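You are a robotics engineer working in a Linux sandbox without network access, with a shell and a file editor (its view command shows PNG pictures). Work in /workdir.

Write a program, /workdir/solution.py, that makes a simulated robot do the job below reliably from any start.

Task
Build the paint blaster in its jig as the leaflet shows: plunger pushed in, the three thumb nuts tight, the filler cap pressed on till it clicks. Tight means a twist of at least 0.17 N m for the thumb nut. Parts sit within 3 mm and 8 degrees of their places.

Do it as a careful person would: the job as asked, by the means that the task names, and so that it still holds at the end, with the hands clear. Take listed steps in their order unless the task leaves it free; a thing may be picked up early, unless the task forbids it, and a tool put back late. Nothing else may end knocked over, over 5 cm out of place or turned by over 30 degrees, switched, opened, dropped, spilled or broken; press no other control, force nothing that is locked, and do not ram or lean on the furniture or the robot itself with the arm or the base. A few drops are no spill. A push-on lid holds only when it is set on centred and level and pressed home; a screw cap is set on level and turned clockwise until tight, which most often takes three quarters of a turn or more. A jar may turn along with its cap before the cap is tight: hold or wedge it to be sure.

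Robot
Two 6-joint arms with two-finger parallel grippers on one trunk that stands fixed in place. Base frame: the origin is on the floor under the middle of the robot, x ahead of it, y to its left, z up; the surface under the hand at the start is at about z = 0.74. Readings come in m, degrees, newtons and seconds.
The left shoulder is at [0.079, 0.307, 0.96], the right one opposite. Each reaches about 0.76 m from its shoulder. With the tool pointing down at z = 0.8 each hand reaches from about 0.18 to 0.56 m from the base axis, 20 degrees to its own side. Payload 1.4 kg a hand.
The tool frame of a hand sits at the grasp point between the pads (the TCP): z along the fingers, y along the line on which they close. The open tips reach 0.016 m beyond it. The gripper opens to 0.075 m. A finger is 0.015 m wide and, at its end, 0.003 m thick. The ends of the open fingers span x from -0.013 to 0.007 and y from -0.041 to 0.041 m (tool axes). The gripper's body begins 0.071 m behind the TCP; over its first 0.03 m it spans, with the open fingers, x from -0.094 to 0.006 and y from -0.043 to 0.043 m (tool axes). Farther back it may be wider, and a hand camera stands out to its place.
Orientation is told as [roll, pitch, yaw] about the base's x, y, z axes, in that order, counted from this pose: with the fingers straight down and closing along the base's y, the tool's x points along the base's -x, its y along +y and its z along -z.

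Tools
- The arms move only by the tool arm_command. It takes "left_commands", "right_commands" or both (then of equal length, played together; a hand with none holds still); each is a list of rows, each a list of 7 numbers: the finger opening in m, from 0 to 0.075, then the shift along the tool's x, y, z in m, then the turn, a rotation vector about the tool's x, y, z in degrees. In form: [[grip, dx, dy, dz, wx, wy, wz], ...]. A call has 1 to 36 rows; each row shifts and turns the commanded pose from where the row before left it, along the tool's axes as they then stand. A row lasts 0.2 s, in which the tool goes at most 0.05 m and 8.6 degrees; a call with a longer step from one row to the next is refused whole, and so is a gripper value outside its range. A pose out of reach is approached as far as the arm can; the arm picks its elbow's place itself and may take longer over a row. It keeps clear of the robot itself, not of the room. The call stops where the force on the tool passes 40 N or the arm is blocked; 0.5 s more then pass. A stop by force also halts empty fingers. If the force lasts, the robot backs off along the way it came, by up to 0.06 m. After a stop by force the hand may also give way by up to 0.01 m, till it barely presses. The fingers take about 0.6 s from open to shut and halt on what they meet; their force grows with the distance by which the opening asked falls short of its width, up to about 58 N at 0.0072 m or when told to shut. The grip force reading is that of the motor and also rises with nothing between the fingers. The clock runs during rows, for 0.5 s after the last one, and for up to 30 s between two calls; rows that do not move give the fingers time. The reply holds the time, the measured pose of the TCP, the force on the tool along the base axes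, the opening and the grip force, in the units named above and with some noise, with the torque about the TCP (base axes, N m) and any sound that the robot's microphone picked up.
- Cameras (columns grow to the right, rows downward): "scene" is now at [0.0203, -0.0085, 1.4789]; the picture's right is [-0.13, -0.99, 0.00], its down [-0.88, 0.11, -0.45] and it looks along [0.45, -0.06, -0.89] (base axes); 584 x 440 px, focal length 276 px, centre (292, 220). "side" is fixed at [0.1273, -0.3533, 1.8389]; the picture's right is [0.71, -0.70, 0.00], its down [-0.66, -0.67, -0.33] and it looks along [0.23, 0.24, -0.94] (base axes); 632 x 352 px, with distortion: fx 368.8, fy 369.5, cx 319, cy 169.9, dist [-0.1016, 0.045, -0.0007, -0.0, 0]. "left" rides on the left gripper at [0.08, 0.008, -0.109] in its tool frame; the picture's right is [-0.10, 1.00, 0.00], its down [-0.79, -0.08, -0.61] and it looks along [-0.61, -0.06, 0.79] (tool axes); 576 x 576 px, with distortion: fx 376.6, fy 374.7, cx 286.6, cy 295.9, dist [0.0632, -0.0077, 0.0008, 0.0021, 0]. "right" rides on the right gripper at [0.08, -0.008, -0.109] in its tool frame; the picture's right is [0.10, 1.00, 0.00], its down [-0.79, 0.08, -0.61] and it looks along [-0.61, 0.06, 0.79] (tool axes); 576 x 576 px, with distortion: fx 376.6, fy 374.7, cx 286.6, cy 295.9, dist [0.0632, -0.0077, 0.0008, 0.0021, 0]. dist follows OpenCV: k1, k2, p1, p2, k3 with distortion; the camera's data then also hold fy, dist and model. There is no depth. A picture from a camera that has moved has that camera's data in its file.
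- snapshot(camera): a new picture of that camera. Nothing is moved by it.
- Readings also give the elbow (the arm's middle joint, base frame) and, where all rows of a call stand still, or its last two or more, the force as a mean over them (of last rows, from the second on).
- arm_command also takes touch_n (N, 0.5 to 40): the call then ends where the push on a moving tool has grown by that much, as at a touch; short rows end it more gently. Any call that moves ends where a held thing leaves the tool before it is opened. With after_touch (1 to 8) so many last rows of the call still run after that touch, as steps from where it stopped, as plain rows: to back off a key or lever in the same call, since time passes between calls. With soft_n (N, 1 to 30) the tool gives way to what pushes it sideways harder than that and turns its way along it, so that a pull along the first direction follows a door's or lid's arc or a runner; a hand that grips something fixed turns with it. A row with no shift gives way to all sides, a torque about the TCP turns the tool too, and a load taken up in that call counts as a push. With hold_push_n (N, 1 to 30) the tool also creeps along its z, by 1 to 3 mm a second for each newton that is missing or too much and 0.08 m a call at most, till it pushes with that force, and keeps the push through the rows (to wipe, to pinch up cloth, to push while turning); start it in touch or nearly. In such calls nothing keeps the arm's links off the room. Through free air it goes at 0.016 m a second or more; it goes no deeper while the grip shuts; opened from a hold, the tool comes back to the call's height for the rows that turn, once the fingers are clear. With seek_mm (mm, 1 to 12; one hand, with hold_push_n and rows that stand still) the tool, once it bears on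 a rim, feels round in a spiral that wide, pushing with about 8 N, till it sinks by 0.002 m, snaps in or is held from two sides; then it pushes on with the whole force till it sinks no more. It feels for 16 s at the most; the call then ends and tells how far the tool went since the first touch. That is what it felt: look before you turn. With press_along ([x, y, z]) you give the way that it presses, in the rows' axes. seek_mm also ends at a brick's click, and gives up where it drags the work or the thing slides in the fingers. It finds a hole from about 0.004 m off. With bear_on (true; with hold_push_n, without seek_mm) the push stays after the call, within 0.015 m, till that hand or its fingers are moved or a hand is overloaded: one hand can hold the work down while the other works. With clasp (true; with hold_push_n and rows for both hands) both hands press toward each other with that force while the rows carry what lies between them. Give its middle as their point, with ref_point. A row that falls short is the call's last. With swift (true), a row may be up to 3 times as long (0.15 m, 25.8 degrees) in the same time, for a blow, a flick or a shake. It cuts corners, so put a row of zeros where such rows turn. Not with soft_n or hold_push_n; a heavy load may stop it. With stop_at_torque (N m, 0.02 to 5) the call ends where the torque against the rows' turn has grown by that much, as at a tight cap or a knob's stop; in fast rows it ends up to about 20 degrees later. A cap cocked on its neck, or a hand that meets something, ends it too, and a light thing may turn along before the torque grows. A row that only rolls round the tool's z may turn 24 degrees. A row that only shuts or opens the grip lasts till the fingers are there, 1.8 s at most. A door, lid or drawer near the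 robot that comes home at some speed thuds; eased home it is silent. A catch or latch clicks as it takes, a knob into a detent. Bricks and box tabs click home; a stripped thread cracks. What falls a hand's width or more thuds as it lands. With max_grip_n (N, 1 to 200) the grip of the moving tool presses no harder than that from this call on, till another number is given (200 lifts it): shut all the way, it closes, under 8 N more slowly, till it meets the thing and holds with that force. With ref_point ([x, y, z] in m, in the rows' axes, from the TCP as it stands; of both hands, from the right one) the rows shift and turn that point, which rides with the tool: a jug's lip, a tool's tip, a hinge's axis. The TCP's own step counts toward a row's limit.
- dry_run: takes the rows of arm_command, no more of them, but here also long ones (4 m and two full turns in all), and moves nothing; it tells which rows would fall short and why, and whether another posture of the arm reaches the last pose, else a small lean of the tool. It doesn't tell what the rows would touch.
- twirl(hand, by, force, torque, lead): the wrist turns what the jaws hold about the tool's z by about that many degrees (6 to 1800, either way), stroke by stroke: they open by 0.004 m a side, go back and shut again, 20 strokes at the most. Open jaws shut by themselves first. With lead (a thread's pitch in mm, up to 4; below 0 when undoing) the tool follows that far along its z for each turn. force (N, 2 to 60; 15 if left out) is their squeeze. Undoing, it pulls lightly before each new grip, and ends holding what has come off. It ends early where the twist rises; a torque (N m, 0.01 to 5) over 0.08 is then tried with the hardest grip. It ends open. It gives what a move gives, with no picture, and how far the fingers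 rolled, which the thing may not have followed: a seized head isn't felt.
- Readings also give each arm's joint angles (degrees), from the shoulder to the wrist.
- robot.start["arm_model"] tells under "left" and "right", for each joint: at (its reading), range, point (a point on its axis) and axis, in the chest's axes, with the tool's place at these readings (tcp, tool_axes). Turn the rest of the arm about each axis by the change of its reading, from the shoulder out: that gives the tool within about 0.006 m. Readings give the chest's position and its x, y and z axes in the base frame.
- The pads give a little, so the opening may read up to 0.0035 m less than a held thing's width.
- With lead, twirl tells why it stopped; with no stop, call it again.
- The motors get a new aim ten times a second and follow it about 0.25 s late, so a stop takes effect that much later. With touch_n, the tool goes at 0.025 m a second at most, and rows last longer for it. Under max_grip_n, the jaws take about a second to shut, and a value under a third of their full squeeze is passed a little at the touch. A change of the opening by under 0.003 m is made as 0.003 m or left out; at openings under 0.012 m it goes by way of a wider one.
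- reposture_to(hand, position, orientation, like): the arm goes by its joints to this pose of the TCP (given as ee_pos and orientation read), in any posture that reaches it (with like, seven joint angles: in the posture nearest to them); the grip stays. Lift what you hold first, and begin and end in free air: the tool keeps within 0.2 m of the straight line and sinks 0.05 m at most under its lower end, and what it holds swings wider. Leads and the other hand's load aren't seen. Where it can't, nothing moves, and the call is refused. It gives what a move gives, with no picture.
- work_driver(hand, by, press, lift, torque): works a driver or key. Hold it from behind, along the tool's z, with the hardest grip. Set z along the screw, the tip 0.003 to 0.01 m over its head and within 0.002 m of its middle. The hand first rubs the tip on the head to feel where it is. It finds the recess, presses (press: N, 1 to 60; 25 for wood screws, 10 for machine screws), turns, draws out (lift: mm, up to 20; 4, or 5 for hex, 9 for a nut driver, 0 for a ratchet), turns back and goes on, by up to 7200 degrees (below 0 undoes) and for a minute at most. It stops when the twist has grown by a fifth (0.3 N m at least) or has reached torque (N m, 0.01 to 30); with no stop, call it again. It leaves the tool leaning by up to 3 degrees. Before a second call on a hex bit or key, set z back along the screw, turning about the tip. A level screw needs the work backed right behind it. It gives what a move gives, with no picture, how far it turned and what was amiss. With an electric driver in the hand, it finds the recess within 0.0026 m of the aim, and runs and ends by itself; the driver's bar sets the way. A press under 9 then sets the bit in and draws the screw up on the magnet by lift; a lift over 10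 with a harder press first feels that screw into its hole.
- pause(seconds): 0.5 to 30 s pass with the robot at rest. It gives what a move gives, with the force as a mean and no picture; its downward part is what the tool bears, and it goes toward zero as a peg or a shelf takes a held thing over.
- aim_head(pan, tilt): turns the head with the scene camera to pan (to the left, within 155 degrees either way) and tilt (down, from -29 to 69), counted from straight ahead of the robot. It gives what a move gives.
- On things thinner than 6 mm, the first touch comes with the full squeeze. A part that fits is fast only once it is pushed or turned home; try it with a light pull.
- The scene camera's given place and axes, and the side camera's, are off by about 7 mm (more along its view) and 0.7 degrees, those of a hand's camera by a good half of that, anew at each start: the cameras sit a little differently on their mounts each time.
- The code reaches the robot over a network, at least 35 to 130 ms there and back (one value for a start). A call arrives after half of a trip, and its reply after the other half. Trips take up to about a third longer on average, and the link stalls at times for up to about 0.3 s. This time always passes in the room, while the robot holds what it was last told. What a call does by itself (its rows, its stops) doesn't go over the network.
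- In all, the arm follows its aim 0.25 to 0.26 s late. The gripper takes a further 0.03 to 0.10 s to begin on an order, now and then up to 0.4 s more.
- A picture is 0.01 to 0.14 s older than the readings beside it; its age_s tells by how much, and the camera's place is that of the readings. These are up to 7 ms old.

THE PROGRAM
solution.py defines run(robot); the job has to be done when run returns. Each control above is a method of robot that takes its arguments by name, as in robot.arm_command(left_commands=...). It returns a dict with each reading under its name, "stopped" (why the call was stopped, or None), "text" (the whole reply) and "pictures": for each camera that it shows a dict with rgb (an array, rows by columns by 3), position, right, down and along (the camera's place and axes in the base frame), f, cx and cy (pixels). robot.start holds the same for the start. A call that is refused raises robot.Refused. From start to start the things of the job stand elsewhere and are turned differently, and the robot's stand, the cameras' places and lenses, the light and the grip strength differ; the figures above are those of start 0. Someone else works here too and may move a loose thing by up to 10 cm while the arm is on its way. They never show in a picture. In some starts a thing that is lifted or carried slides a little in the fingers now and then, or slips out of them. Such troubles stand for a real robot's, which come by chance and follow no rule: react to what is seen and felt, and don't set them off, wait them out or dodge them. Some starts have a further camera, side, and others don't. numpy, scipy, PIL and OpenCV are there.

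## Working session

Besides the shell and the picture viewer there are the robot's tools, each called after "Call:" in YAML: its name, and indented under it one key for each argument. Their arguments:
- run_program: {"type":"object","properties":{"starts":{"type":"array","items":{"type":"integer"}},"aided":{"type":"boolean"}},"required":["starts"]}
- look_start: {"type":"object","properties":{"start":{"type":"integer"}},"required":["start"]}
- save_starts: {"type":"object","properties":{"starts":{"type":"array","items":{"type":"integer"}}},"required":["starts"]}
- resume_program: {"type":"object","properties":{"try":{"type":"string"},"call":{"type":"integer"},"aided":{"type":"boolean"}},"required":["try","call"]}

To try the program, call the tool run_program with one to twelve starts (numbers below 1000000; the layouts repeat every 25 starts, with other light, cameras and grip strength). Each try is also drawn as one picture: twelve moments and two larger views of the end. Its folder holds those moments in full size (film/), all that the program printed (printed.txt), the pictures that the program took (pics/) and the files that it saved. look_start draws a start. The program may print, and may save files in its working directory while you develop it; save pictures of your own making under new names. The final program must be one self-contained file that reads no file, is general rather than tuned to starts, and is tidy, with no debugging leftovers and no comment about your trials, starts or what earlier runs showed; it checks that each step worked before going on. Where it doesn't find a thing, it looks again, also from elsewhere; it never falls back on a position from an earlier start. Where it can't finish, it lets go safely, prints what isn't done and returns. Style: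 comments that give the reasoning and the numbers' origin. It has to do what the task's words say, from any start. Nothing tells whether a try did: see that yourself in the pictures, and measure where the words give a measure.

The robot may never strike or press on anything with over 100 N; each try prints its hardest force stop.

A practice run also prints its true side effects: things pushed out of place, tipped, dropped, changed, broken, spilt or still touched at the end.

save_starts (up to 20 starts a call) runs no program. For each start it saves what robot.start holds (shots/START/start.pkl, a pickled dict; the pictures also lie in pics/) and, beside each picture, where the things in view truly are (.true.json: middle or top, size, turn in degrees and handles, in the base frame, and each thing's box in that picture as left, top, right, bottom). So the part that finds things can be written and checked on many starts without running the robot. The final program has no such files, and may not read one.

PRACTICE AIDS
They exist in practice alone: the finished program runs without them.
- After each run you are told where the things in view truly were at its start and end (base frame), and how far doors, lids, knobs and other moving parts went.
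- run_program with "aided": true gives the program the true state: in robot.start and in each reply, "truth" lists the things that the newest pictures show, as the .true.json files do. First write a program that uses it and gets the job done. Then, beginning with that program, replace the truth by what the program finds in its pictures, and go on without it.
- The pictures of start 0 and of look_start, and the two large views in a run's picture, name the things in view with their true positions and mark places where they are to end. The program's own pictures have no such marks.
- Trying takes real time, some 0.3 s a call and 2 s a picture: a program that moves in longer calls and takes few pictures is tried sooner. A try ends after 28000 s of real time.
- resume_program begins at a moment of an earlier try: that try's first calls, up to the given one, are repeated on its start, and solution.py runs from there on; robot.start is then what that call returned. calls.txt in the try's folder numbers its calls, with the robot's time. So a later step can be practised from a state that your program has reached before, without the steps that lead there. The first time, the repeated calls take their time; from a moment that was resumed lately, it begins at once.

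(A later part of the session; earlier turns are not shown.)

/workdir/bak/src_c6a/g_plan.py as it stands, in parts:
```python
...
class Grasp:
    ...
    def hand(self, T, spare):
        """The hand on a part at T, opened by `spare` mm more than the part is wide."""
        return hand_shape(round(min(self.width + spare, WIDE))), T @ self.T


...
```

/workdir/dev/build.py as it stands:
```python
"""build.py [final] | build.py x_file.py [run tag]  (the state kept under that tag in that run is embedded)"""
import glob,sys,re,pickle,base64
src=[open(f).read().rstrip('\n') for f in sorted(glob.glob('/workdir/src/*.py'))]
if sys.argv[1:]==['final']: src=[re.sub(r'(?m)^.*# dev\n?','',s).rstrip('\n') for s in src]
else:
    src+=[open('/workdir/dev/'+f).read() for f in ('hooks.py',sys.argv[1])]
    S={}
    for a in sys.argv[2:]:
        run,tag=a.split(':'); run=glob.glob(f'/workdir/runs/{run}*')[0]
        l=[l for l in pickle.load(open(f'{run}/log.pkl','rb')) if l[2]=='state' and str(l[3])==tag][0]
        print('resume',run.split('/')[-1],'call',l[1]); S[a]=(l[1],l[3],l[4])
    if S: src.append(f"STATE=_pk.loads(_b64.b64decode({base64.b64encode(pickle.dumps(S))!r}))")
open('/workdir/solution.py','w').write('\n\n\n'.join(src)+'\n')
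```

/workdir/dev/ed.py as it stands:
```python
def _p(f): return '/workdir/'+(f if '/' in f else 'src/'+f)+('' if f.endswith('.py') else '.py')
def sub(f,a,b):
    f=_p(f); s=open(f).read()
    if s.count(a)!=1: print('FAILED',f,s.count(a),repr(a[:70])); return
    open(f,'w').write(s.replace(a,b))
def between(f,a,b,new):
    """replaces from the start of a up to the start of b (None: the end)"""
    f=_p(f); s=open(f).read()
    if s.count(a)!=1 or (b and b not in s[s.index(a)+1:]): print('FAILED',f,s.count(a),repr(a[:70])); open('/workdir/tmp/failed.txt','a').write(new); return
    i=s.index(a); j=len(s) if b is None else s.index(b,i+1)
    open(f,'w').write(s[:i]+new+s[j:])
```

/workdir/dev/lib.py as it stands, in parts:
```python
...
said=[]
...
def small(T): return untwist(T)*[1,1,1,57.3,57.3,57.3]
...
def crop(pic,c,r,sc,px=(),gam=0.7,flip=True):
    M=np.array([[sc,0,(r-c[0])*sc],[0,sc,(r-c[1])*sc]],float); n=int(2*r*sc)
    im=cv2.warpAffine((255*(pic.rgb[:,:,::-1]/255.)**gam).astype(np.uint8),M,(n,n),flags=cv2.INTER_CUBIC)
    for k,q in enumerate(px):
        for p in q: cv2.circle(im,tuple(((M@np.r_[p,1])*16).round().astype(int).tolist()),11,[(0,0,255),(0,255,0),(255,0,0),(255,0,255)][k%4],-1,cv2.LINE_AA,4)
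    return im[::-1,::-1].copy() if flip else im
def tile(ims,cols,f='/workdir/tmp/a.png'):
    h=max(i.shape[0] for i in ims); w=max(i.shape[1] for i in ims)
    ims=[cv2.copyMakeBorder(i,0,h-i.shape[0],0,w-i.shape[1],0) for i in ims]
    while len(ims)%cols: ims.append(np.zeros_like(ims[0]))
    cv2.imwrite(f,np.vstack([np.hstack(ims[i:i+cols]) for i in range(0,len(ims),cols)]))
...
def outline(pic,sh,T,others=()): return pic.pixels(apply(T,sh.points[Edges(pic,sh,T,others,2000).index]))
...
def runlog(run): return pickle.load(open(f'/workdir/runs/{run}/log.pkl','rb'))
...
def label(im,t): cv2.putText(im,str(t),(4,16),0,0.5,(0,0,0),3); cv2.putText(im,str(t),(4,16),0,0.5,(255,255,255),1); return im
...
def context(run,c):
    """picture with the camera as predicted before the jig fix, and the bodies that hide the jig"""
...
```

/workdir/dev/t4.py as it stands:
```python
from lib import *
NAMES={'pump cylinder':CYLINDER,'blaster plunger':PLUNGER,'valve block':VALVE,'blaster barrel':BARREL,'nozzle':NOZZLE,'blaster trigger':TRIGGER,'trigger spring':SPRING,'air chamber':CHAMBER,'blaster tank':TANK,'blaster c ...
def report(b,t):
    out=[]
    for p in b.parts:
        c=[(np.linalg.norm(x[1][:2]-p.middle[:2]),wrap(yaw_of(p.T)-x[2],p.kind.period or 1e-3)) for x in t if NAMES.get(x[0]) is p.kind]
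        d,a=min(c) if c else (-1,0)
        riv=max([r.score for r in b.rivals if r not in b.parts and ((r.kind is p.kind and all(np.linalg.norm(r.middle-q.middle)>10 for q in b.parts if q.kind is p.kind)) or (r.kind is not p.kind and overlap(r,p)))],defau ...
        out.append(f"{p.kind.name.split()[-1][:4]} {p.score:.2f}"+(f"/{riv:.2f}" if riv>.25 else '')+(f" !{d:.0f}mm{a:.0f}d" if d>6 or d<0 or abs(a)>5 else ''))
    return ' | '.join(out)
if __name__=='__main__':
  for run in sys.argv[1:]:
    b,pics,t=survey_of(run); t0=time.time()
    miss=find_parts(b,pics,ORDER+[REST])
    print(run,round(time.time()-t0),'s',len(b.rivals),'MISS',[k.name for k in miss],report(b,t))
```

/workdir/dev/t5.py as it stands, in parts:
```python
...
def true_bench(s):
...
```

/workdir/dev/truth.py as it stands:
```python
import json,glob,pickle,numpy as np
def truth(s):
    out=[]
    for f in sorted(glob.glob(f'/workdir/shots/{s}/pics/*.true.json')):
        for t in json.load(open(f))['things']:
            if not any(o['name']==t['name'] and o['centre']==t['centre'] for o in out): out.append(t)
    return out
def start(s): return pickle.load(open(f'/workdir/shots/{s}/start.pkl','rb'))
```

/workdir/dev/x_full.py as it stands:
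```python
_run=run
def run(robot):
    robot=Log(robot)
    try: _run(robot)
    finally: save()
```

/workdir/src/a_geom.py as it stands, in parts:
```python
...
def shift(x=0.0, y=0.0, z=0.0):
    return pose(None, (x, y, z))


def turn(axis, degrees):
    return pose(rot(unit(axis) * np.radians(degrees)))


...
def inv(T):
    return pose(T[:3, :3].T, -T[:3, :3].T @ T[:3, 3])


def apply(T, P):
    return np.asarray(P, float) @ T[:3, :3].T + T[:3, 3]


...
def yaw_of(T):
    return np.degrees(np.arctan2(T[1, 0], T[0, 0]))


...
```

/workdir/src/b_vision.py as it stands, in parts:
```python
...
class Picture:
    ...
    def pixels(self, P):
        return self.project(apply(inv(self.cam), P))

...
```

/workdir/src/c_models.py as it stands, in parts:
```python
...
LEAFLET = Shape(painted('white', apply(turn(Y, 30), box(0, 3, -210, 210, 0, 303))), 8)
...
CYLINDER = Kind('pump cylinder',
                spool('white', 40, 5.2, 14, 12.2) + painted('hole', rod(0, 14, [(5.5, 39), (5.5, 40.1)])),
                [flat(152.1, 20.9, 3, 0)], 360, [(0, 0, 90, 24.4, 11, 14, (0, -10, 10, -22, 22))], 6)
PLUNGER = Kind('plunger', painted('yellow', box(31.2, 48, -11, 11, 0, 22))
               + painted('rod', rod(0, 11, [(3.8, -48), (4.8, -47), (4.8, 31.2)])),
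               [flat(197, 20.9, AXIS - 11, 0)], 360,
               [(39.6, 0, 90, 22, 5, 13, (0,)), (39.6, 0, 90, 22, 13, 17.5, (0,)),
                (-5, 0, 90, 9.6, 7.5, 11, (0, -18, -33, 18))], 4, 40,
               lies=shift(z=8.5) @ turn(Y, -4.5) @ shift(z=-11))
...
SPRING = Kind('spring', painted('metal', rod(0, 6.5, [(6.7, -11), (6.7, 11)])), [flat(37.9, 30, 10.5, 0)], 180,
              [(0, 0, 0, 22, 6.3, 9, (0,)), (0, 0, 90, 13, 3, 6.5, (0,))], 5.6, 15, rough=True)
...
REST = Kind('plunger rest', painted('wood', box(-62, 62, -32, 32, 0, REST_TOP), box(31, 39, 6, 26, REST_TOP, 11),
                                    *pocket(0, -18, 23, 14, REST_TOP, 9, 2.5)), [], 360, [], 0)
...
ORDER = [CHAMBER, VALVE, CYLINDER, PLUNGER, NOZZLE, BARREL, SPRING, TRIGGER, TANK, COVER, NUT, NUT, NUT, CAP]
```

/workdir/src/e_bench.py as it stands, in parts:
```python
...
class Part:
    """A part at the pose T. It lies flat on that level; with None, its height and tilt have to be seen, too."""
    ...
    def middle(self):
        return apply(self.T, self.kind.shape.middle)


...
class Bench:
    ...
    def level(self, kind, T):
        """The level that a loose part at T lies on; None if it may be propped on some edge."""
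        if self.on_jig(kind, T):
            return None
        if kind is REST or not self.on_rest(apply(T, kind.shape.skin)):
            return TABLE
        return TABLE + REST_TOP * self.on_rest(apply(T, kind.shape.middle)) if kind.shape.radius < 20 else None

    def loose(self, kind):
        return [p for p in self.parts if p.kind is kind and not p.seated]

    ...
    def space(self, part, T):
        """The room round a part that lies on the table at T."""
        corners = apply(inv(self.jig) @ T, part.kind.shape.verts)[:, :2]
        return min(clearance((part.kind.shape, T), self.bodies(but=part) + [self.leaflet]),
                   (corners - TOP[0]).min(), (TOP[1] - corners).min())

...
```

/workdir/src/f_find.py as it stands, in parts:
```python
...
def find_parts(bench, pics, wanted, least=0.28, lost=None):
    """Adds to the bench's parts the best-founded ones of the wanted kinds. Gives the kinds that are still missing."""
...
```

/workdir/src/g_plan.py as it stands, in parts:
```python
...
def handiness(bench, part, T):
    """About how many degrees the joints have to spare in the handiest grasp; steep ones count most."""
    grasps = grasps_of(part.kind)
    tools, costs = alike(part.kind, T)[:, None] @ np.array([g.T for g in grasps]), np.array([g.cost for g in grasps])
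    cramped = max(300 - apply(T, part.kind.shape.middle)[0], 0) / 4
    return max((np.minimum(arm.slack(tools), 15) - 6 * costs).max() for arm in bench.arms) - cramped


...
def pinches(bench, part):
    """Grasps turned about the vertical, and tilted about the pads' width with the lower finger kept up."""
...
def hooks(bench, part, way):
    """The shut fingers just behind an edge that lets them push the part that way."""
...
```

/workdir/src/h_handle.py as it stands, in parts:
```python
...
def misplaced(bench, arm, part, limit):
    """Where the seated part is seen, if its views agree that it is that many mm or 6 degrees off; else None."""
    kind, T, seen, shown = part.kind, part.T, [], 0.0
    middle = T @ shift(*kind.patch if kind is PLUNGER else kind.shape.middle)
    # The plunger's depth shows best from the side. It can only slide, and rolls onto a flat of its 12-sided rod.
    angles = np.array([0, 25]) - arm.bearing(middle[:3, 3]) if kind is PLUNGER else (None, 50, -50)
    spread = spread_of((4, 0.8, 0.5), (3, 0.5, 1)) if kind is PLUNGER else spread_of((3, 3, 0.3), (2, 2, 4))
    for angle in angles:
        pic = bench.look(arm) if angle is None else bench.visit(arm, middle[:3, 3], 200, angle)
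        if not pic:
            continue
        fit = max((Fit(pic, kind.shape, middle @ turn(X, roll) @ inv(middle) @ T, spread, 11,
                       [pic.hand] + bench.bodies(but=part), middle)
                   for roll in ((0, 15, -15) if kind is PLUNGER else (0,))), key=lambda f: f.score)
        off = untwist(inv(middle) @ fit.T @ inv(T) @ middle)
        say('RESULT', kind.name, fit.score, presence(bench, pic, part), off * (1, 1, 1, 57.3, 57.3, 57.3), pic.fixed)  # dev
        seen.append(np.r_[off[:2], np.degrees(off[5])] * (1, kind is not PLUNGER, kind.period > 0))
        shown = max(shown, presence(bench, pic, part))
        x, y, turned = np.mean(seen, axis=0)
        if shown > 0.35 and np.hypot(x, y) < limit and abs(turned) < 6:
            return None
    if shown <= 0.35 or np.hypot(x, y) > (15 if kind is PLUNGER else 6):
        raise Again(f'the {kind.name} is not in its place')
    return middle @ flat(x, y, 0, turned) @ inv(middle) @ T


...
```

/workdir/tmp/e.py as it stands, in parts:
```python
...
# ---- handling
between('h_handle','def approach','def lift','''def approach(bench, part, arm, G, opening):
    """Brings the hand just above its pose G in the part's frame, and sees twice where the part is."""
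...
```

```bash
cd /workdir/dev; cat > refind.py <<'E'
from lib import *
import lib
lib.find_bore=lambda *a:None
K={k.name:k for k in ORDER+[REST]}
def bench_at(run,c):
    L=runlog(run); st=[l for l in L if l[2]=='state' and l[1]<c][-1][4]
    b=Bench.__new__(Bench); b.jig=st['jig']; b.leaflet=LEAFLET,st['leaf']; b.parts=[]; b.doubted=[]; b.misses=collections.Counter()
    for n,T,sc,se in st['parts']:
        p=Part(K[n],T,None); p.seated=se; p.score=sc; b.parts.append(p)
    for p in b.parts:
        if not p.seated: p.level=b.level(p.kind,p.T)
    return b
def pic_at(run,c):
    pic,others,f=context(run,c); cam=f[-1][5]
    pic.hand=pic.hand[0],cam@inv(pic.cam)@pic.hand[1]; pic.cam=cam; pic.call=c; return pic
def snaps(run,a,b): return [l[1] for l in runlog(run) if l[0]=='call' and l[2]=='snapshot' and l[3]['camera']!='scene' and a<=l[1]<=b]
def true_at(run,c,name):
    return [x for l in runlog(run) if l[0]=='call' and l[1]<=c for x in l[4].get('truth') or [] if name in x['name']][-1]
E
./R <<'E'
from refind import *
run='025_start102'; b=bench_at(run,90); lost=b.loose(CYLINDER)[0]; lost.T=shift(-60)@lost.T
b.parts.remove(lost); b.doubted.append(lost); cs=snaps(run,90,98); print(cs,true_at(run,95,'cylinder'),lost.middle)
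pics=[pic_at(run,c) for c in cs[:2]]; t0=time.time()
print(find_parts(b,pics,[CYLINDER],0.42,lost),said[-1],time.time()-t0)
for run,a,c,kind,name in (('025_start107',274,290,SPRING,'spring'),):
    b=bench_at(run,a); lost=b.loose(kind)[0]; lost.T=b.jig@kind.seats[0]
    b.parts.remove(lost); b.doubted.append(lost); cs=snaps(run,a,c); print(cs,true_at(run,c,name),lost.middle)
    for n in (2,3,4):
        pics=[pic_at(run,c) for c in cs[:n]]; t0=time.time()
        m=find_parts(b,pics,[kind],0.42 if n<4 else 0.34,lost); print(m,said[-1],time.time()-t0)
        if not m: print(small(inv(b.jig)@b.loose(kind)[0].T)); break
E
```

```text
[93, 95, 97] {'name': 'pump cylinder', 'centre': [0.543, -0.337, 0.754], 'size': [0.08, 0.028, 0.028], 'yaw': 72.0, 'tilt': 0, 'foot_top_z': [0.74, 0.768]} [ 527.25 -333.66  754.  ]
[] ('FOUND', [('pump cylinder', [531.0, -333.0, 754.0], np.float64(0.78), True), ('pump cylinder', [808.0, -274.0, 754.0], np.float64(0.23), False), ('pump cylinder', [781.0, -269.0, 754.0], np.float64(0.34), False)], 'MISSING', []) 2.714210271835327
[278, 280, 282, 284, 286, 288, 290] {'name': 'trigger spring', 'centre': [0.478, 0.029, 0.758], 'size': [0.022, 0.013, 0.013], 'yaw': 92.0, 'tilt': 0, 'foot_top_z': [0.751, 0.764]} [475.09  30.34 765.  ]
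[] ('FOUND', [('spring', [487.0, 28.0, 763.0], np.float64(0.46), False), ('spring', [488.0, 26.0, 761.0], np.float64(0.53), True), ('spring', [490.0, 27.0, 758.0], 0.0, False), ('spring', [695.0, -274.0, 746.0], np.float64(0.17), False), ('spring', [699.0, -247.0, 746.0], np.float64(0.16), False), ('spring', [701.0, -199.0, 746.0], np.float64(0.18), False), ('spring', [708.0, -39.0, 746.0], np.float64(0.34), False)], 'MISSING', []) 4.716969013214111
[  41.37   42.34    6.97   -5.44   -2.26 -179.49]
```

```bash
cd /workdir/dev; ./R <<'E'
from ed import *
sub('h_handle','if shown > 0.35 and','if shown > 0.5 and')
sub('h_handle','if shown <= 0.35 or','if shown <= 0.5 or')
E
(python t5.py "range(0,25,2)" x > ../tmp/r1.txt 2>&1 &); python t5.py "range(1,25,2)" x > ../tmp/r2.txt 2>&1; sleep 25; sort -n ../tmp/r1.txt ../tmp/r2.txt | cut -c1-200; python build.py x_full.py
```

```text
0 12 
1 13 
2 9 
3 10 plu:H(210,60,0)30>P(330,30,50)64>L46>R20
4 11 cyl:P(0,0,-50)49>R35(1.4)
5 15 cyl:P(120,30,0)9>R0
6 10 
7 30 plu:FAIL the pl
8 10 cyl:P(180,100,50)89>R28>R0
9 14 plu:P(180,100,25)23>L0>R20
10 24 
11 8 bar:P(150,100,0)62>R10
12 10 plu:P(240,60,50)79>L35>R20 spr:P(180,60,-50)8>L28 cap:H(240,100,0)44>R46(1.5)
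13 11 
14 9 plu:P(180,100,25)58>L35>R28 spr:P(120,60,25)40>L35(1.4)
15 23 
16 6 
17 10 
18 9 tan:H(270,30,0)12>H(270,60,0)10>R46(1.4)
19 10 plu:P(210,100,25)53>L35
20 13 cyl:P(90,30,50)47>L28 plu:P(180,100,0)44>L28>R10
21 11 
22 11 cyl:H(180,100,0)51>R35(1.5) noz:P(120,30,-25)26>P(90,100,0)1>L35(1.3)
23 10 plu:P(150,60,0)45>L0>R20 tan:H(180,100,0)41>L35
24 10 
```

```bash
cd /workdir/dev; ./P 025_start107 110 180 "PLAN|nudge|AGAIN" | head; ./R <<'E'
from t5 import *
b=true_bench(7); p=b.loose(PLUNGER)[0]
for i,k in enumerate(ORDER[:3]):
    q=b.loose(k)[0]; q.T=b.jig@k.seats[0]; q.seated=True
print(p.middle,yaw_of(p.T),b.space(p,p.T),handiness(b,p,p.T),len(pinches(b,p)),[a.foot for a in b.arms])
for q in b.parts:
    if np.linalg.norm(q.middle-p.middle)<200: print(q.kind.name,q.middle.round(),round(yaw_of(q.T)))
print(b.leaflet[1][:3,3],yaw_of(b.leaflet[1]),b.jig[:3,3])
for h in range(0,360,30): print(h,len(hooks(b,p,apply(turn(Z,h),X))),[b.space(p,shift(*f*apply(turn(Z,h),X))@p.T) for f in (10,30,60)])
E
```

```text
128 nudge plunger (150, 60, 0) 39.61 0.00
138 PLAN plunger left 46 22 False
154 PLAN plunger right 10 22 True
178 PLAN nozzle right 0 45 False
[737. 169. 749.] 164.0 -5 -5.967540614859658 0 [array([ 60. , 299.9, 960. ]), array([  60. , -300.1,  960. ])]
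plunger [737. 169. 749.] 164
tank [567. 185. 761.] -148
[690.  -35.5 740. ] 0.0 [430.   69.5 748. ]
0 12 [-5, -5, -5]
30 12 [-5, -5, 6]
60 0 [-5, 1, 25]
90 0 [-5, 6, 25]
120 0 [-5, 1, 25]
150 0 [-5, -5, 6]
180 0 [-5, -5, -5]
210 12 [-5, -5, -5]
240 12 [-5, -5, -5]
270 12 [-5, -5, -5]
300 12 [-5, -5, -5]
330 12 [-5, -5, -5]
```

View /workdir/shots/7/pics/000_scene.png

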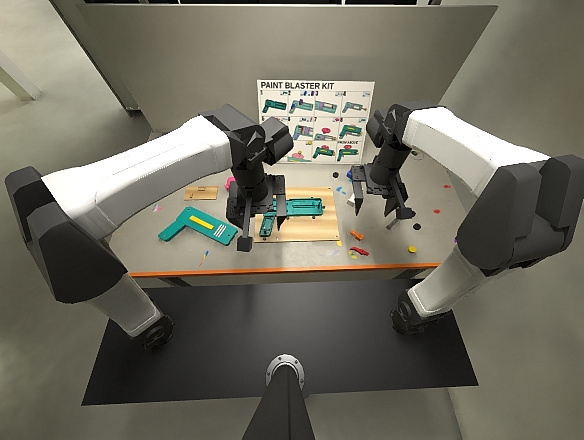

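Call:
run_program:
  starts: [104,106,109,110,111,115,116,117]
  aided: true

```text
start 104: the program ran to its end; ended at 586 s after 263 calls; force stops 0; side effects: none; picture: runs/026_start104/film.png
truly, at the start (base frame, m): pump cylinder middle [0.614, -0.063, 0.754], turned -79.0 degrees; blaster plunger middle [0.481, 0.301, 0.749], turned 79.0 degrees; valve block middle [0.484, -0.266, 0.753], turned 46.0 degrees; blaster barrel middle [0.34, -0.438, 0.748], turned 106.0 degrees; nozzle middle [0.61, -0.141, 0.749], turned 152.0 degrees; blaster trigger middle [0.68, -0.371, 0.746], turned 30.0 degrees; trigger spring middle [0.644, 0.098, 0.746], turned -178.0 degrees; air chamber middle [0.366, -0.233, 0.753], turned -2.0 degrees; blaster tank middle [0.259, 0.01, 0.761], turned -119.0 degrees; blaster cover middle [0.348, 0.344, 0.754], turned -91.0 degrees; filler cap middle [0.428, -0.382, 0.746], turned 77.0 degrees; thumb nut middle [0.558, -0.229, 0.745], turned -12.0 degrees; thumb nut middle [0.495, -0.344, 0.745], turned -152.0 degrees; thumb nut middle [0.584, -0.297, 0.745], turned 35.0 degrees; studded blaster shell middle [0.425, 0.016, 0.771], turned -90.0 degrees
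truly, at the end (base frame, m): pump cylinder middle [0.452, -0.032, 0.765], turned -90.0 degrees; blaster plunger middle [0.451, -0.079, 0.765], turned -91.0 degrees; valve block middle [0.465, 0.028, 0.764], turned -90.0 degrees; blaster barrel middle [0.34, -0.438, 0.748], turned 106.0 degrees; nozzle middle [0.61, -0.141, 0.749], turned 152.0 degrees; blaster trigger middle [0.68, -0.371, 0.746], turned 30.0 degrees; trigger spring middle [0.644, 0.098, 0.746], turned -178.0 degrees; air chamber middle [0.399, 0.103, 0.764], turned -103.0 degrees; blaster tank middle [0.259, 0.01, 0.761], turned -119.0 degrees; blaster cover middle [0.348, 0.344, 0.754], turned -91.0 degrees; filler cap middle [0.428, -0.382, 0.746], turned 77.0 degrees; thumb nut middle [0.558, -0.229, 0.745], turned -12.0 degrees; thumb nut middle [0.495, -0.344, 0.745], turned -152.0 degrees; thumb nut middle [0.584, -0.297, 0.745], turned 35.0 degrees; plunger rest middle [0.55, 0.365, 0.745], turned -90.0 degrees
plunger: the plunger is not in its place; trying again
Stopped: the plunger is nowhere to be seen
Not fitted: plunger, nozzle, barrel, spring, trigger, tank, cover, thumb nut, thumb nut, thumb nut, filler cap
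calls 263 cpu 111 MB 609

start 106: the program ran to its end; ended at 1097 s after 444 calls; force stops 0; side effects: none; picture: runs/026_start106/film.png
truly, at the start (base frame, m): pump cylinder middle [0.36, -0.304, 0.754], turned 79.0 degrees; blaster plunger middle [0.609, 0.397, 0.752], turned 171.0 degrees; valve block middle [0.589, -0.379, 0.753], turned -53.0 degrees; blaster barrel middle [0.522, -0.232, 0.748], turned 148.0 degrees; nozzle middle [0.281, -0.154, 0.749], turned -129.0 degrees; blaster trigger middle [0.407, -0.521, 0.746], turned 179.0 degrees; trigger spring middle [0.648, 0.256, 0.746], turned -152.0 degrees; air chamber middle [0.628, -0.458, 0.753], turned -145.0 degrees; blaster tank middle [0.561, 0.181, 0.761], turned -134.0 degrees; blaster cover middle [0.382, 0.27, 0.754], turned 98.0 degrees; filler cap middle [0.476, -0.314, 0.746], turned -7.0 degrees; thumb nut middle [0.288, -0.03, 0.745], turned -51.0 degrees; thumb nut middle [0.363, -0.415, 0.745], turned 72.0 degrees; thumb nut middle [0.474, -0.42, 0.745], turned -170.0 degrees; studded blaster shell middle [0.425, -0.034, 0.771], turned -90.0 degrees
truly, at the end (base frame, m): pump cylinder middle [0.452, -0.082, 0.765], turned -90.0 degrees; blaster plunger middle [0.451, -0.129, 0.765], turned -90.0 degrees; valve block middle [0.466, -0.022, 0.763], turned -90.0 degrees; blaster barrel middle [0.482, -0.077, 0.765], turned -90.0 degrees; nozzle middle [0.482, -0.144, 0.765], turned -90.0 degrees; blaster trigger middle [0.435, 0.011, 0.765], turned -89.0 degrees; trigger spring middle [0.46, 0.031, 0.765], turned -90.0 degrees; air chamber middle [0.4, 0.053, 0.764], turned -103.0 degrees; blaster tank middle [0.524, -0.031, 0.769], turned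 -90.0 degrees; blaster cover middle [0.426, -0.034, 0.779], turned -90.0 degrees; filler cap middle [0.529, -0.046, 0.788], turned 53.0 degrees; thumb nut middle [0.485, 0.053, 0.788], turned 97.0 degrees; thumb nut middle [0.365, 0.061, 0.788], turned 91.0 degrees; thumb nut middle [0.464, -0.136, 0.788], turned -138.0 degrees; plunger rest middle [0.546, 0.37, 0.745], turned -107.0 degrees
Stopped: the plunger is not in its place
All parts are fitted, but the plunger is not seen in its place.
calls 444 cpu 100 MB 244

start 109: the program ran to its end; ended at 1287 s after 536 calls; force stops 0; side effects: none; picture: runs/026_start109/film.png
truly, at the start (base frame, m): pump cylinder middle [0.568, -0.517, 0.754], turned 18.0 degrees; blaster plunger middle [0.666, 0.267, 0.749], turned -127.0 degrees; valve block middle [0.523, -0.317, 0.753], turned -99.0 degrees; blaster barrel middle [0.298, -0.338, 0.748], turned 33.0 degrees; nozzle middle [0.442, -0.317, 0.749], turned 102.0 degrees; blaster trigger middle [0.233, -0.219, 0.746], turned -56.0 degrees; trigger spring middle [0.418, 0.254, 0.746], turned -45.0 degrees; air chamber middle [0.405, -0.473, 0.753], turned 144.0 degrees; blaster tank middle [0.493, 0.123, 0.761], turned -96.0 degrees; blaster cover middle [0.284, 0.207, 0.754], turned -95.0 degrees; filler cap middle [0.225, -0.358, 0.746], turned -1.0 degrees; thumb nut middle [0.287, -0.419, 0.745], turned 32.0 degrees; thumb nut middle [0.231, -0.458, 0.745], turned 64.0 degrees; thumb nut middle [0.354, -0.562, 0.745], turned -178.0 degrees; studded blaster shell middle [0.375, -0.083, 0.771], turned -90.0 degrees; plunger rest middle [0.5, 0.265, 0.745], turned -90.0 degrees
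truly, at the end (base frame, m): pump cylinder middle [0.401, -0.133, 0.765], turned -90.0 degrees; blaster plunger middle [0.401, -0.184, 0.765], turned -91.0 degrees; valve block middle [0.415, -0.072, 0.763], turned -90.0 degrees; blaster barrel middle [0.432, -0.128, 0.765], turned 90.0 degrees; nozzle middle [0.431, -0.194, 0.765], turned -90.0 degrees; blaster trigger middle [0.385, -0.038, 0.765], turned -95.0 degrees; trigger spring middle [0.411, -0.019, 0.765], turned -90.0 degrees; air chamber middle [0.35, 0.003, 0.764], turned 77.0 degrees; blaster tank middle [0.474, -0.081, 0.769], turned -90.0 degrees; blaster cover middle [0.376, -0.084, 0.779], turned -90.0 degrees; filler cap middle [0.479, -0.096, 0.788], turned -75.0 degrees; thumb nut middle [0.414, -0.186, 0.788], turned 10.0 degrees; thumb nut middle [0.315, 0.011, 0.788], turned 57.0 degrees; thumb nut middle [0.435, 0.002, 0.788], turned -127.0 degrees; plunger rest middle [0.5, 0.265, 0.745], turned -90.0 degrees
Stopped: the plunger is not in its place
All parts are fitted, but the plunger is not seen in its place.
calls 536 cpu 98 MB 257

start 110: the program ran to its end; ended at 1254 s after 486 calls; force stops 0; side effects: none; picture: runs/026_start110/film.png
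truly, at the start (base frame, m): pump cylinder middle [0.359, -0.241, 0.754], turned 5.0 degrees; blaster plunger middle [0.63, 0.321, 0.749], turned -54.0 degrees; valve block middle [0.479, -0.32, 0.753], turned 117.0 degrees; blaster barrel middle [0.265, -0.211, 0.748], turned -44.0 degrees; nozzle middle [0.268, -0.311, 0.749], turned -77.0 degrees; blaster trigger middle [0.477, -0.151, 0.746], turned 85.0 degrees; air chamber middle [0.597, -0.088, 0.753], turned -178.0 degrees; blaster tank middle [0.243, 0.176, 0.761], turned -101.0 degrees; blaster cover middle [0.278, 0.37, 0.754], turned -88.0 degrees; filler cap middle [0.56, -0.193, 0.746], turned -83.0 degrees; thumb nut middle [0.571, 0.038, 0.745], turned 138.0 degrees; thumb nut middle [0.222, -0.018, 0.745], turned 160.0 degrees; thumb nut middle [0.282, -0.402, 0.745], turned 129.0 degrees; studded blaster shell middle [0.375, 0.066, 0.771], turned -90.0 degrees; plunger rest middle [0.5, 0.415, 0.745], turned -90.0 degrees
truly, at the end (base frame, m): pump cylinder middle [0.401, 0.018, 0.765], turned -90.0 degrees; blaster plunger middle [0.401, -0.025, 0.765], turned -90.0 degrees; valve block middle [0.415, 0.078, 0.763], turned -90.0 degrees; blaster barrel middle [0.431, 0.022, 0.765], turned 90.0 degrees; nozzle middle [0.432, -0.044, 0.765], turned -90.0 degrees; blaster trigger middle [0.384, 0.112, 0.765], turned -92.0 degrees; air chamber middle [0.349, 0.153, 0.764], turned -103.0 degrees; blaster tank middle [0.474, 0.069, 0.769], turned -90.0 degrees; blaster cover middle [0.375, 0.066, 0.779], turned -90.0 degrees; filler cap middle [0.479, 0.054, 0.788], turned -19.0 degrees; thumb nut middle [0.434, 0.152, 0.788], turned 144.0 degrees; thumb nut middle [0.314, 0.161, 0.788],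 turned -168.0 degrees; thumb nut middle [0.414, -0.037, 0.788], turned 144.0 degrees; plunger rest middle [0.5, 0.415, 0.745], turned -90.0 degrees
thumb nut: the thumb nut is not where it was; trying again
Stopped: the plunger is not in its place
All parts are fitted, but the plunger is not seen in its place.
calls 486 cpu 111 MB 252

start 111: the program ran to its end; ended at 1170 s after 509 calls; force stops 0; side effects: none; picture: runs/026_start111/film.png
truly, at the start (base frame, m): pump cylinder middle [0.595, -0.156, 0.754], turned -99.0 degrees; blaster plunger middle [0.504, 0.224, 0.749], turned 93.0 degrees; valve block middle [0.504, -0.204, 0.753], turned 125.0 degrees; blaster barrel middle [0.649, -0.27, 0.748], turned -87.0 degrees; nozzle middle [0.384, -0.222, 0.749], turned -168.0 degrees; blaster trigger middle [0.377, -0.353, 0.746], turned 64.0 degrees; trigger spring middle [0.607, 0.252, 0.746], turned -36.0 degrees; air chamber middle [0.565, -0.332, 0.753], turned 46.0 degrees; blaster tank middle [0.591, 0.168, 0.761], turned -112.0 degrees; blaster cover middle [0.345, 0.318, 0.754], turned -98.0 degrees; filler cap middle [0.479, -0.305, 0.746], turned 19.0 degrees; thumb nut middle [0.288, -0.169, 0.745], turned -69.0 degrees; thumb nut middle [0.32, -0.296, 0.745], turned 157.0 degrees; thumb nut middle [0.409, -0.277, 0.745], turned -54.0 degrees; studded blaster shell middle [0.425, 0.016, 0.771], turned -90.0 degrees; plunger rest middle [0.55, 0.365, 0.745], turned -90.0 degrees
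truly, at the end (base frame, m): pump cylinder middle [0.452, -0.032, 0.765], turned -90.0 degrees; blaster plunger middle [0.451, -0.078, 0.765], turned -91.0 degrees; valve block middle [0.465, 0.028, 0.764], turned -90.0 degrees; blaster barrel middle [0.649, -0.27, 0.748], turned -87.0 degrees; nozzle middle [0.384, -0.222, 0.749], turned -168.0 degrees; blaster trigger middle [0.377, -0.353, 0.746], turned 64.0 degrees; air chamber middle [0.398, 0.102, 0.764], turned 77.0 degrees; blaster tank middle [0.591, 0.168, 0.761], turned -112.0 degrees; blaster cover middle [0.345, 0.318, 0.754], turned -98.0 degrees; filler cap middle [0.479, -0.305, 0.746], turned 19.0 degrees; thumb nut middle [0.288, -0.169, 0.745], turned -69.0 degrees; thumb nut middle [0.32, -0.296, 0.745], turned 157.0 degrees; thumb nut middle [0.409, -0.277, 0.745], turned -54.0 degrees; plunger rest middle [0.55, 0.365, 0.745], turned -90.0 degrees
plunger: the plunger is not in its place; trying again
plunger: the plunger is not where it was; trying again
plunger: the plunger is not where it was; trying again
plunger: the plunger is not where it was; trying again
plunger: the plunger is not where it was; trying again
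Stopped: the plunger is nowhere to be seen
Not fitted: plunger, nozzle, barrel, spring, trigger, tank, cover, thumb nut, thumb nut, thumb nut, filler cap
calls 509 cpu 215 MB 259

start 115: the program ran to its end; ended at 580 s after 271 calls; force stops 0; side effects: none; picture: runs/026_start115/film.png
truly, at the start (base frame, m): pump cylinder middle [0.496, -0.489, 0.754], turned -35.0 degrees; blaster plunger middle [0.608, 0.438, 0.749], turned 144.0 degrees; valve block middle [0.35, -0.306, 0.753], turned 105.0 degrees; blaster barrel middle [0.429, -0.212, 0.748], turned -153.0 degrees; nozzle middle [0.5, -0.267, 0.749], turned 79.0 degrees; blaster trigger middle [0.568, -0.198, 0.746], turned -40.0 degrees; trigger spring middle [0.527, 0.225, 0.746], turned -135.0 degrees; air chamber middle [0.424, -0.378, 0.753], turned -87.0 degrees; blaster tank middle [0.217, 0.106, 0.761], turned 162.0 degrees; blaster cover middle [0.305, 0.431, 0.754], turned -132.0 degrees; filler cap middle [0.6, -0.018, 0.746], turned 48.0 degrees; thumb nut middle [0.603, -0.071, 0.745], turned -173.0 degrees; thumb nut middle [0.226, -0.002, 0.745], turned 163.0 degrees; thumb nut middle [0.229, -0.368, 0.745], turned -116.0 degrees; studded blaster shell middle [0.375, 0.017, 0.771], turned -90.0 degrees; plunger rest middle [0.5, 0.365, 0.745], turned -90.0 degrees
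truly, at the end (base frame, m): pump cylinder middle [0.402, -0.032, 0.765], turned -90.0 degrees; blaster plunger middle [0.402, -0.077, 0.765], turned -90.0 degrees; valve block middle [0.415, 0.029, 0.764], turned -90.0 degrees; blaster barrel middle [0.429, -0.212, 0.748], turned -153.0 degrees; nozzle middle [0.5, -0.267, 0.749], turned 79.0 degrees; blaster trigger middle [0.568, -0.198, 0.746], turned -40.0 degrees; trigger spring middle [0.527, 0.225, 0.746], turned -135.0 degrees; air chamber middle [0.348, 0.103, 0.764], turned -103.0 degrees; blaster tank middle [0.217, 0.106, 0.761], turned 162.0 degrees; blaster cover middle [0.305, 0.431, 0.754], turned -132.0 degrees; filler cap middle [0.6, -0.018, 0.746], turned 48.0 degrees; thumb nut middle [0.603, -0.071, 0.745], turned -173.0 degrees; thumb nut middle [0.226, -0.002, 0.745], turned 163.0 degrees; thumb nut middle [0.229, -0.368, 0.745], turned -116.0 degrees; plunger rest middle [0.5, 0.365, 0.745], turned -90.0 degrees
plunger: the plunger is not in its place; trying again
Stopped: the plunger is nowhere to be seen
Not fitted: plunger, nozzle, barrel, spring, trigger, tank, cover, thumb nut, thumb nut, thumb nut, filler cap
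calls 271 cpu 95 MB 249

start 116: the program ran to its end; ended at 1380 s after 543 calls; force stops 0; side effects: none; picture: runs/026_start116/film.png
truly, at the start (base frame, m): pump cylinder middle [0.539, -0.407, 0.754], turned 80.0 degrees; blaster plunger middle [0.687, 0.272, 0.752], turned -175.0 degrees; valve block middle [0.666, -0.068, 0.753], turned 1.0 degrees; blaster barrel middle [0.611, -0.456, 0.748], turned -132.0 degrees; nozzle middle [0.69, -0.475, 0.749], turned -19.0 degrees; blaster trigger middle [0.384, -0.449, 0.746], turned -170.0 degrees; trigger spring middle [0.542, 0.201, 0.746], turned -72.0 degrees; air chamber middle [0.344, -0.23, 0.753], turned -112.0 degrees; blaster tank middle [0.621, 0.147, 0.761], turned -2.0 degrees; blaster cover middle [0.391, 0.274, 0.754], turned 85.0 degrees; filler cap middle [0.455, -0.355, 0.746], turned 52.0 degrees; thumb nut middle [0.454, -0.277, 0.745], turned 51.0 degrees; thumb nut middle [0.336, 0.015, 0.745], turned -76.0 degrees; thumb nut middle [0.35, -0.312, 0.745], turned -152.0 degrees; studded blaster shell middle [0.475, -0.034, 0.771], turned -90.0 degrees
truly, at the end (base frame, m): pump cylinder middle [0.501, -0.081, 0.765], turned -91.0 degrees; blaster plunger middle [0.5, -0.128, 0.765], turned -91.0 degrees; valve block middle [0.515, -0.021, 0.763], turned -90.0 degrees; blaster barrel middle [0.532, -0.077, 0.765], turned -91.0 degrees; nozzle middle [0.531, -0.144, 0.765], turned -91.0 degrees; blaster trigger middle [0.485, 0.012, 0.765], turned -91.0 degrees; trigger spring middle [0.511, 0.032, 0.765], turned -90.0 degrees; air chamber middle [0.45, 0.054, 0.764], turned -103.0 degrees; blaster tank middle [0.573, -0.031, 0.769], turned -90.0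 degrees; blaster cover middle [0.474, -0.033, 0.779], turned -90.0 degrees; filler cap middle [0.455, -0.355, 0.746], turned 52.0 degrees; thumb nut middle [0.513, -0.136, 0.788], turned 100.0 degrees; thumb nut middle [0.535, 0.053, 0.788], turned 178.0 degrees; thumb nut middle [0.702, 0.087, 0.753], turned 169.0 degrees
Stopped: a thumb nut does not get tight
Not fitted: thumb nut, filler cap
calls 543 cpu 99 MB 420

start 117: the program ran to its end; ended at 1242 s after 495 calls; force stops 0; side effects: none; picture: runs/026_start117/film.png
truly, at the start (base frame, m): pump cylinder middle [0.558, -0.137, 0.754], turned 153.0 degrees; blaster plunger middle [0.621, 0.345, 0.752], turned -10.0 degrees; valve block middle [0.291, -0.098, 0.753], turned -65.0 degrees; blaster barrel middle [0.659, -0.231, 0.748], turned -127.0 degrees; nozzle middle [0.484, -0.322, 0.749], turned 75.0 degrees; blaster trigger middle [0.623, 0.028, 0.746], turned 83.0 degrees; trigger spring middle [0.515, 0.247, 0.746], turned -11.0 degrees; air chamber middle [0.364, -0.403, 0.753], turned 17.0 degrees; blaster tank middle [0.598, 0.173, 0.761], turned -93.0 degrees; blaster cover middle [0.344, 0.345, 0.754], turned -84.0 degrees; filler cap middle [0.269, -0.285, 0.746], turned -125.0 degrees; thumb nut middle [0.289, 0.014, 0.745], turned 75.0 degrees; thumb nut middle [0.469, -0.134, 0.745], turned -51.0 degrees; thumb nut middle [0.571, -0.228, 0.745], turned -32.0 degrees; studded blaster shell middle [0.425, 0.067, 0.771], turned -90.0 degrees; plunger rest middle [0.646, 0.378, 0.745], turned -53.0 degrees
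truly, at the end (base frame, m): pump cylinder middle [0.451, 0.018, 0.765], turned -90.0 degrees; blaster plunger middle [0.45, -0.028, 0.765], turned -90.0 degrees; valve block middle [0.465, 0.078, 0.763], turned -90.0 degrees; blaster barrel middle [0.482, 0.022, 0.765], turned -90.0 degrees; nozzle middle [0.481, -0.044, 0.765], turned -90.0 degrees; blaster trigger middle [0.435, 0.112, 0.765], turned -91.0 degrees; air chamber middle [0.4, 0.153, 0.764], turned 76.0 degrees; blaster tank middle [0.524, 0.069, 0.769], turned -91.0 degrees; blaster cover middle [0.426, 0.067, 0.779], turned -90.0 degrees; filler cap middle [0.529, 0.054, 0.788], turned -105.0 degrees; thumb nut middle [0.485, 0.152, 0.788], turned 70.0 degrees; thumb nut middle [0.463, -0.036, 0.788], turned 23.0 degrees; thumb nut middle [0.365, 0.161, 0.788], turned -140.0 degrees
plunger: the plunger is beyond this grasp; trying again
The blaster is built.
calls 495 cpu 103 MB 227
```

```bash
cd /workdir/dev; for r in 104 106 109 110 111 115 116 117; do echo $r; ./P 026_start$r 0 9999 "RESULT plunger|AGAIN|REDO|STUCK" | head -8; done; python fin.py 026
```

```text
104
176 RESULT plunger 0.48 0.10 [ 2.17 -0.75  0.03 20.18  0.01 -0.75] True
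178 RESULT plunger 0.53 0.10 [ 0.2  -0.44  0.18 13.69  0.09 -0.19] True
178 AGAIN plunger the plunger is not in its place
106
147 RESULT plunger 0.53 0.86 [-0.01  0.32  0.13 10.27  0.12  1.07] True
441 RESULT plunger 0.36 0.02 [ 2.71 -0.02  0.03 17.66  0.01  0.05] True
443 RESULT plunger 0.36 0.04 [ 0.61 -1.64 -0.03  4.72  0.05  0.05] True
109
179 RESULT plunger 0.56 0.35 [ 0.56 -0.72  0.11  6.07  0.07 -0.59] True
181 RESULT plunger 0.59 0.74 [ 0.95 -0.25  0.12 12.89  0.06 -0.  ] True
533 RESULT plunger 0.45 0.01 [ 5.56 -1.29 -0.08  9.69  0.13 -1.32] True
535 RESULT plunger 0.36 0.02 [ 5.65 -0.57  0.05 13.71  0.05  0.14] True
110
152 RESULT plunger 0.55 0.92 [-0.38 -0.84  0.02 20.05  0.07 -1.01] True
408 AGAIN thumb nut the thumb nut is not where it was
483 RESULT plunger 0.33 0.02 [-1.14 -0.92 -0.08 18.09  0.01  0.22] True
485 RESULT plunger 0.40 0.05 [-3.32 -0.82  0.1  16.73  0.08  0.03] True
111
154 RESULT plunger 0.48 0.07 [ 1.95 -0.43  0.1  20.27 -0.01 -0.93] True
156 RESULT plunger 0.49 0.14 [-0.39 -0.53  0.11  7.23  0.17 -0.88] True
156 AGAIN plunger the plunger is not in its place
204 AGAIN plunger the plunger is not where it was
255 AGAIN plunger the plunger is not where it was
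344 AGAIN plunger the plunger is not where it was
427 AGAIN plunger the plunger is not where it was
115
168 RESULT plunger 0.49 0.16 [ 2.54 -0.32  0.13  6.31  0.12 -0.58] True
170 RESULT plunger 0.64 0.77 [ 0.66 -0.06  0.11 11.89  0.05 -0.25] True
170 REDO plunger
184 RESULT plunger 0.48 0.06 [ 0.77 -0.3   0.12  8.89  0.12 -0.53] True
186 RESULT plunger 0.64 0.34 [-1.11 -0.17  0.32 15.25  0.09 -0.24] True
186 AGAIN plunger the plunger is not in its place
116
165 RESULT plunger 0.47 0.39 [ 1.7  -0.55  0.1   8.59  0.01 -1.25] True
167 RESULT plunger 0.49 0.94 [ 1.   -0.71 -0.03  9.91  0.13 -1.06] True
117
107 AGAIN plunger the plunger is beyond this grasp
151 RESULT plunger 0.54 0.82 [ 0.59 -0.56 -0.07  9.9   0.09 -1.19] True
494 RESULT plunger 0.60 0.74 [ 1.23 -1.33 -0.07  9.31  0.07 -0.99] True
026_start104 cylin@263(-1,2,0 y0 t0) plung@263(1,0,0 y-1 t15) block@263(0,0,1 y0 t0) chamb@263(0,0,0 y0 t0)
026_start106 cylin@444(-1,2,0 y0 t0) plung@444(1,0,0 y0 t15) block@444(0,1,0 y0 t0) barre@444(-1,0,0 y0 t0) nozzl@444(-1,0,0 y0 t0) trigg@444(0,1,0 y1 t0) sprin@444(1,0,0 y0 t22) chamb@444(0,1,0 y0 t0) tank@444(0,1,0 y0 t0) cover@444(0,1,0 y0 t0) cap@444(0,0,-11 y-37 t0)
026_start109 cylin@536(1,0,0 y0 t0) plung@536(7,0,0 y-1 t15) block@536(1,0,0 y0 t0) barre@536(1,0,0 y0 t0) nozzl@536(0,0,0 y0 t0) trigg@536(0,1,0 y-5 t1) sprin@536(2,1,0 y0 t22) chamb@536(0,1,0 y0 t0) tank@536(1,1,0 y0 t0) cover@536(1,1,0 y0 t0) cap@536(0,0,-11 y15 t0)
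026_start110 cylin@486(-1,0,0 y0 t0) plung@486(-3,0,0 y0 t15) block@486(0,0,0 y0 t0) barre@486(0,0,0 y0 t0) nozzl@486(-1,0,0 y0 t0) trigg@486(-1,0,0 y-2 t1) sprin@293(-1,0,0 y0 t0) chamb@486(0,0,0 y0 t0) tank@486(0,1,0 y0 t0) cover@486(0,0,0 y0 t0) cap@486(0,0,-11 y71 t0)
026_start111 cylin@509(-1,2,0 y0 t0) plung@509(0,0,0 y-1 t15) block@509(0,0,1 y0 t0) chamb@509(0,-1,0 y0 t0)
026_start115 cylin@271(0,2,0 y0 t0) plung@271(0,2,0 y0 t9) block@271(0,0,1 y0 t0) chamb@271(0,-1,0 y0 t0)
026_start116 cylin@543(-2,0,0 y-1 t0) plung@543(0,0,0 y-1 t15) block@543(-1,0,0 y0 t0) barre@543(-1,0,0 y-1 t0) nozzl@543(-1,0,0 y-1 t0) trigg@543(-1,1,0 y-1 t0) sprin@543(0,1,0 y0 t0) chamb@543(-2,1,0 y0 t0) tank@543(0,0,0 y0 t0) cover@543(-1,-1,0 y0 t0)
026_start117 cylin@495(0,0,0 y0 t0) plung@495(1,0,0 y0 t15) block@495(1,0,0 y0 t0) barre@495(1,0,0 y0 t0) nozzl@495(0,0,0 y0 t0) trigg@495(0,1,0 y-1 t1) sprin@349(0,0,0 y0 t0) chamb@495(0,1,0 y-1 t0) tank@495(1,1,0 y-1 t0) cover@495(0,1,0 y0 t0) cap@495(0,0,-11 y-15 t0)
```

```bash
cd /workdir/dev; ./R <<'E'
from refind import *
ims=[]
for run,cs in (('026_start104',(176,178)),('026_start106',(147,441,443)),('026_start109',(179,533,535)),('026_start115',(168,170)),('026_start117',(151,494))):
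    for c in cs:
        pic=pic_at(run,c); f=max([l for l in runlog(run) if l[2]=='fit' and l[3]==c and l[4]=='plunger'],key=lambda l:l[8])
        px=outline(pic,PLUNGER.shape,f[7])[::3]
        ims.append(label(crop(pic,pic.pixels(apply(f[7],PLUNGER.patch)),60,2.5,[px],gam=1),f'{run[-3:]} {c} {f[8]:.2f}'))
tile(ims,4)
E
```

```text
(no output)
```

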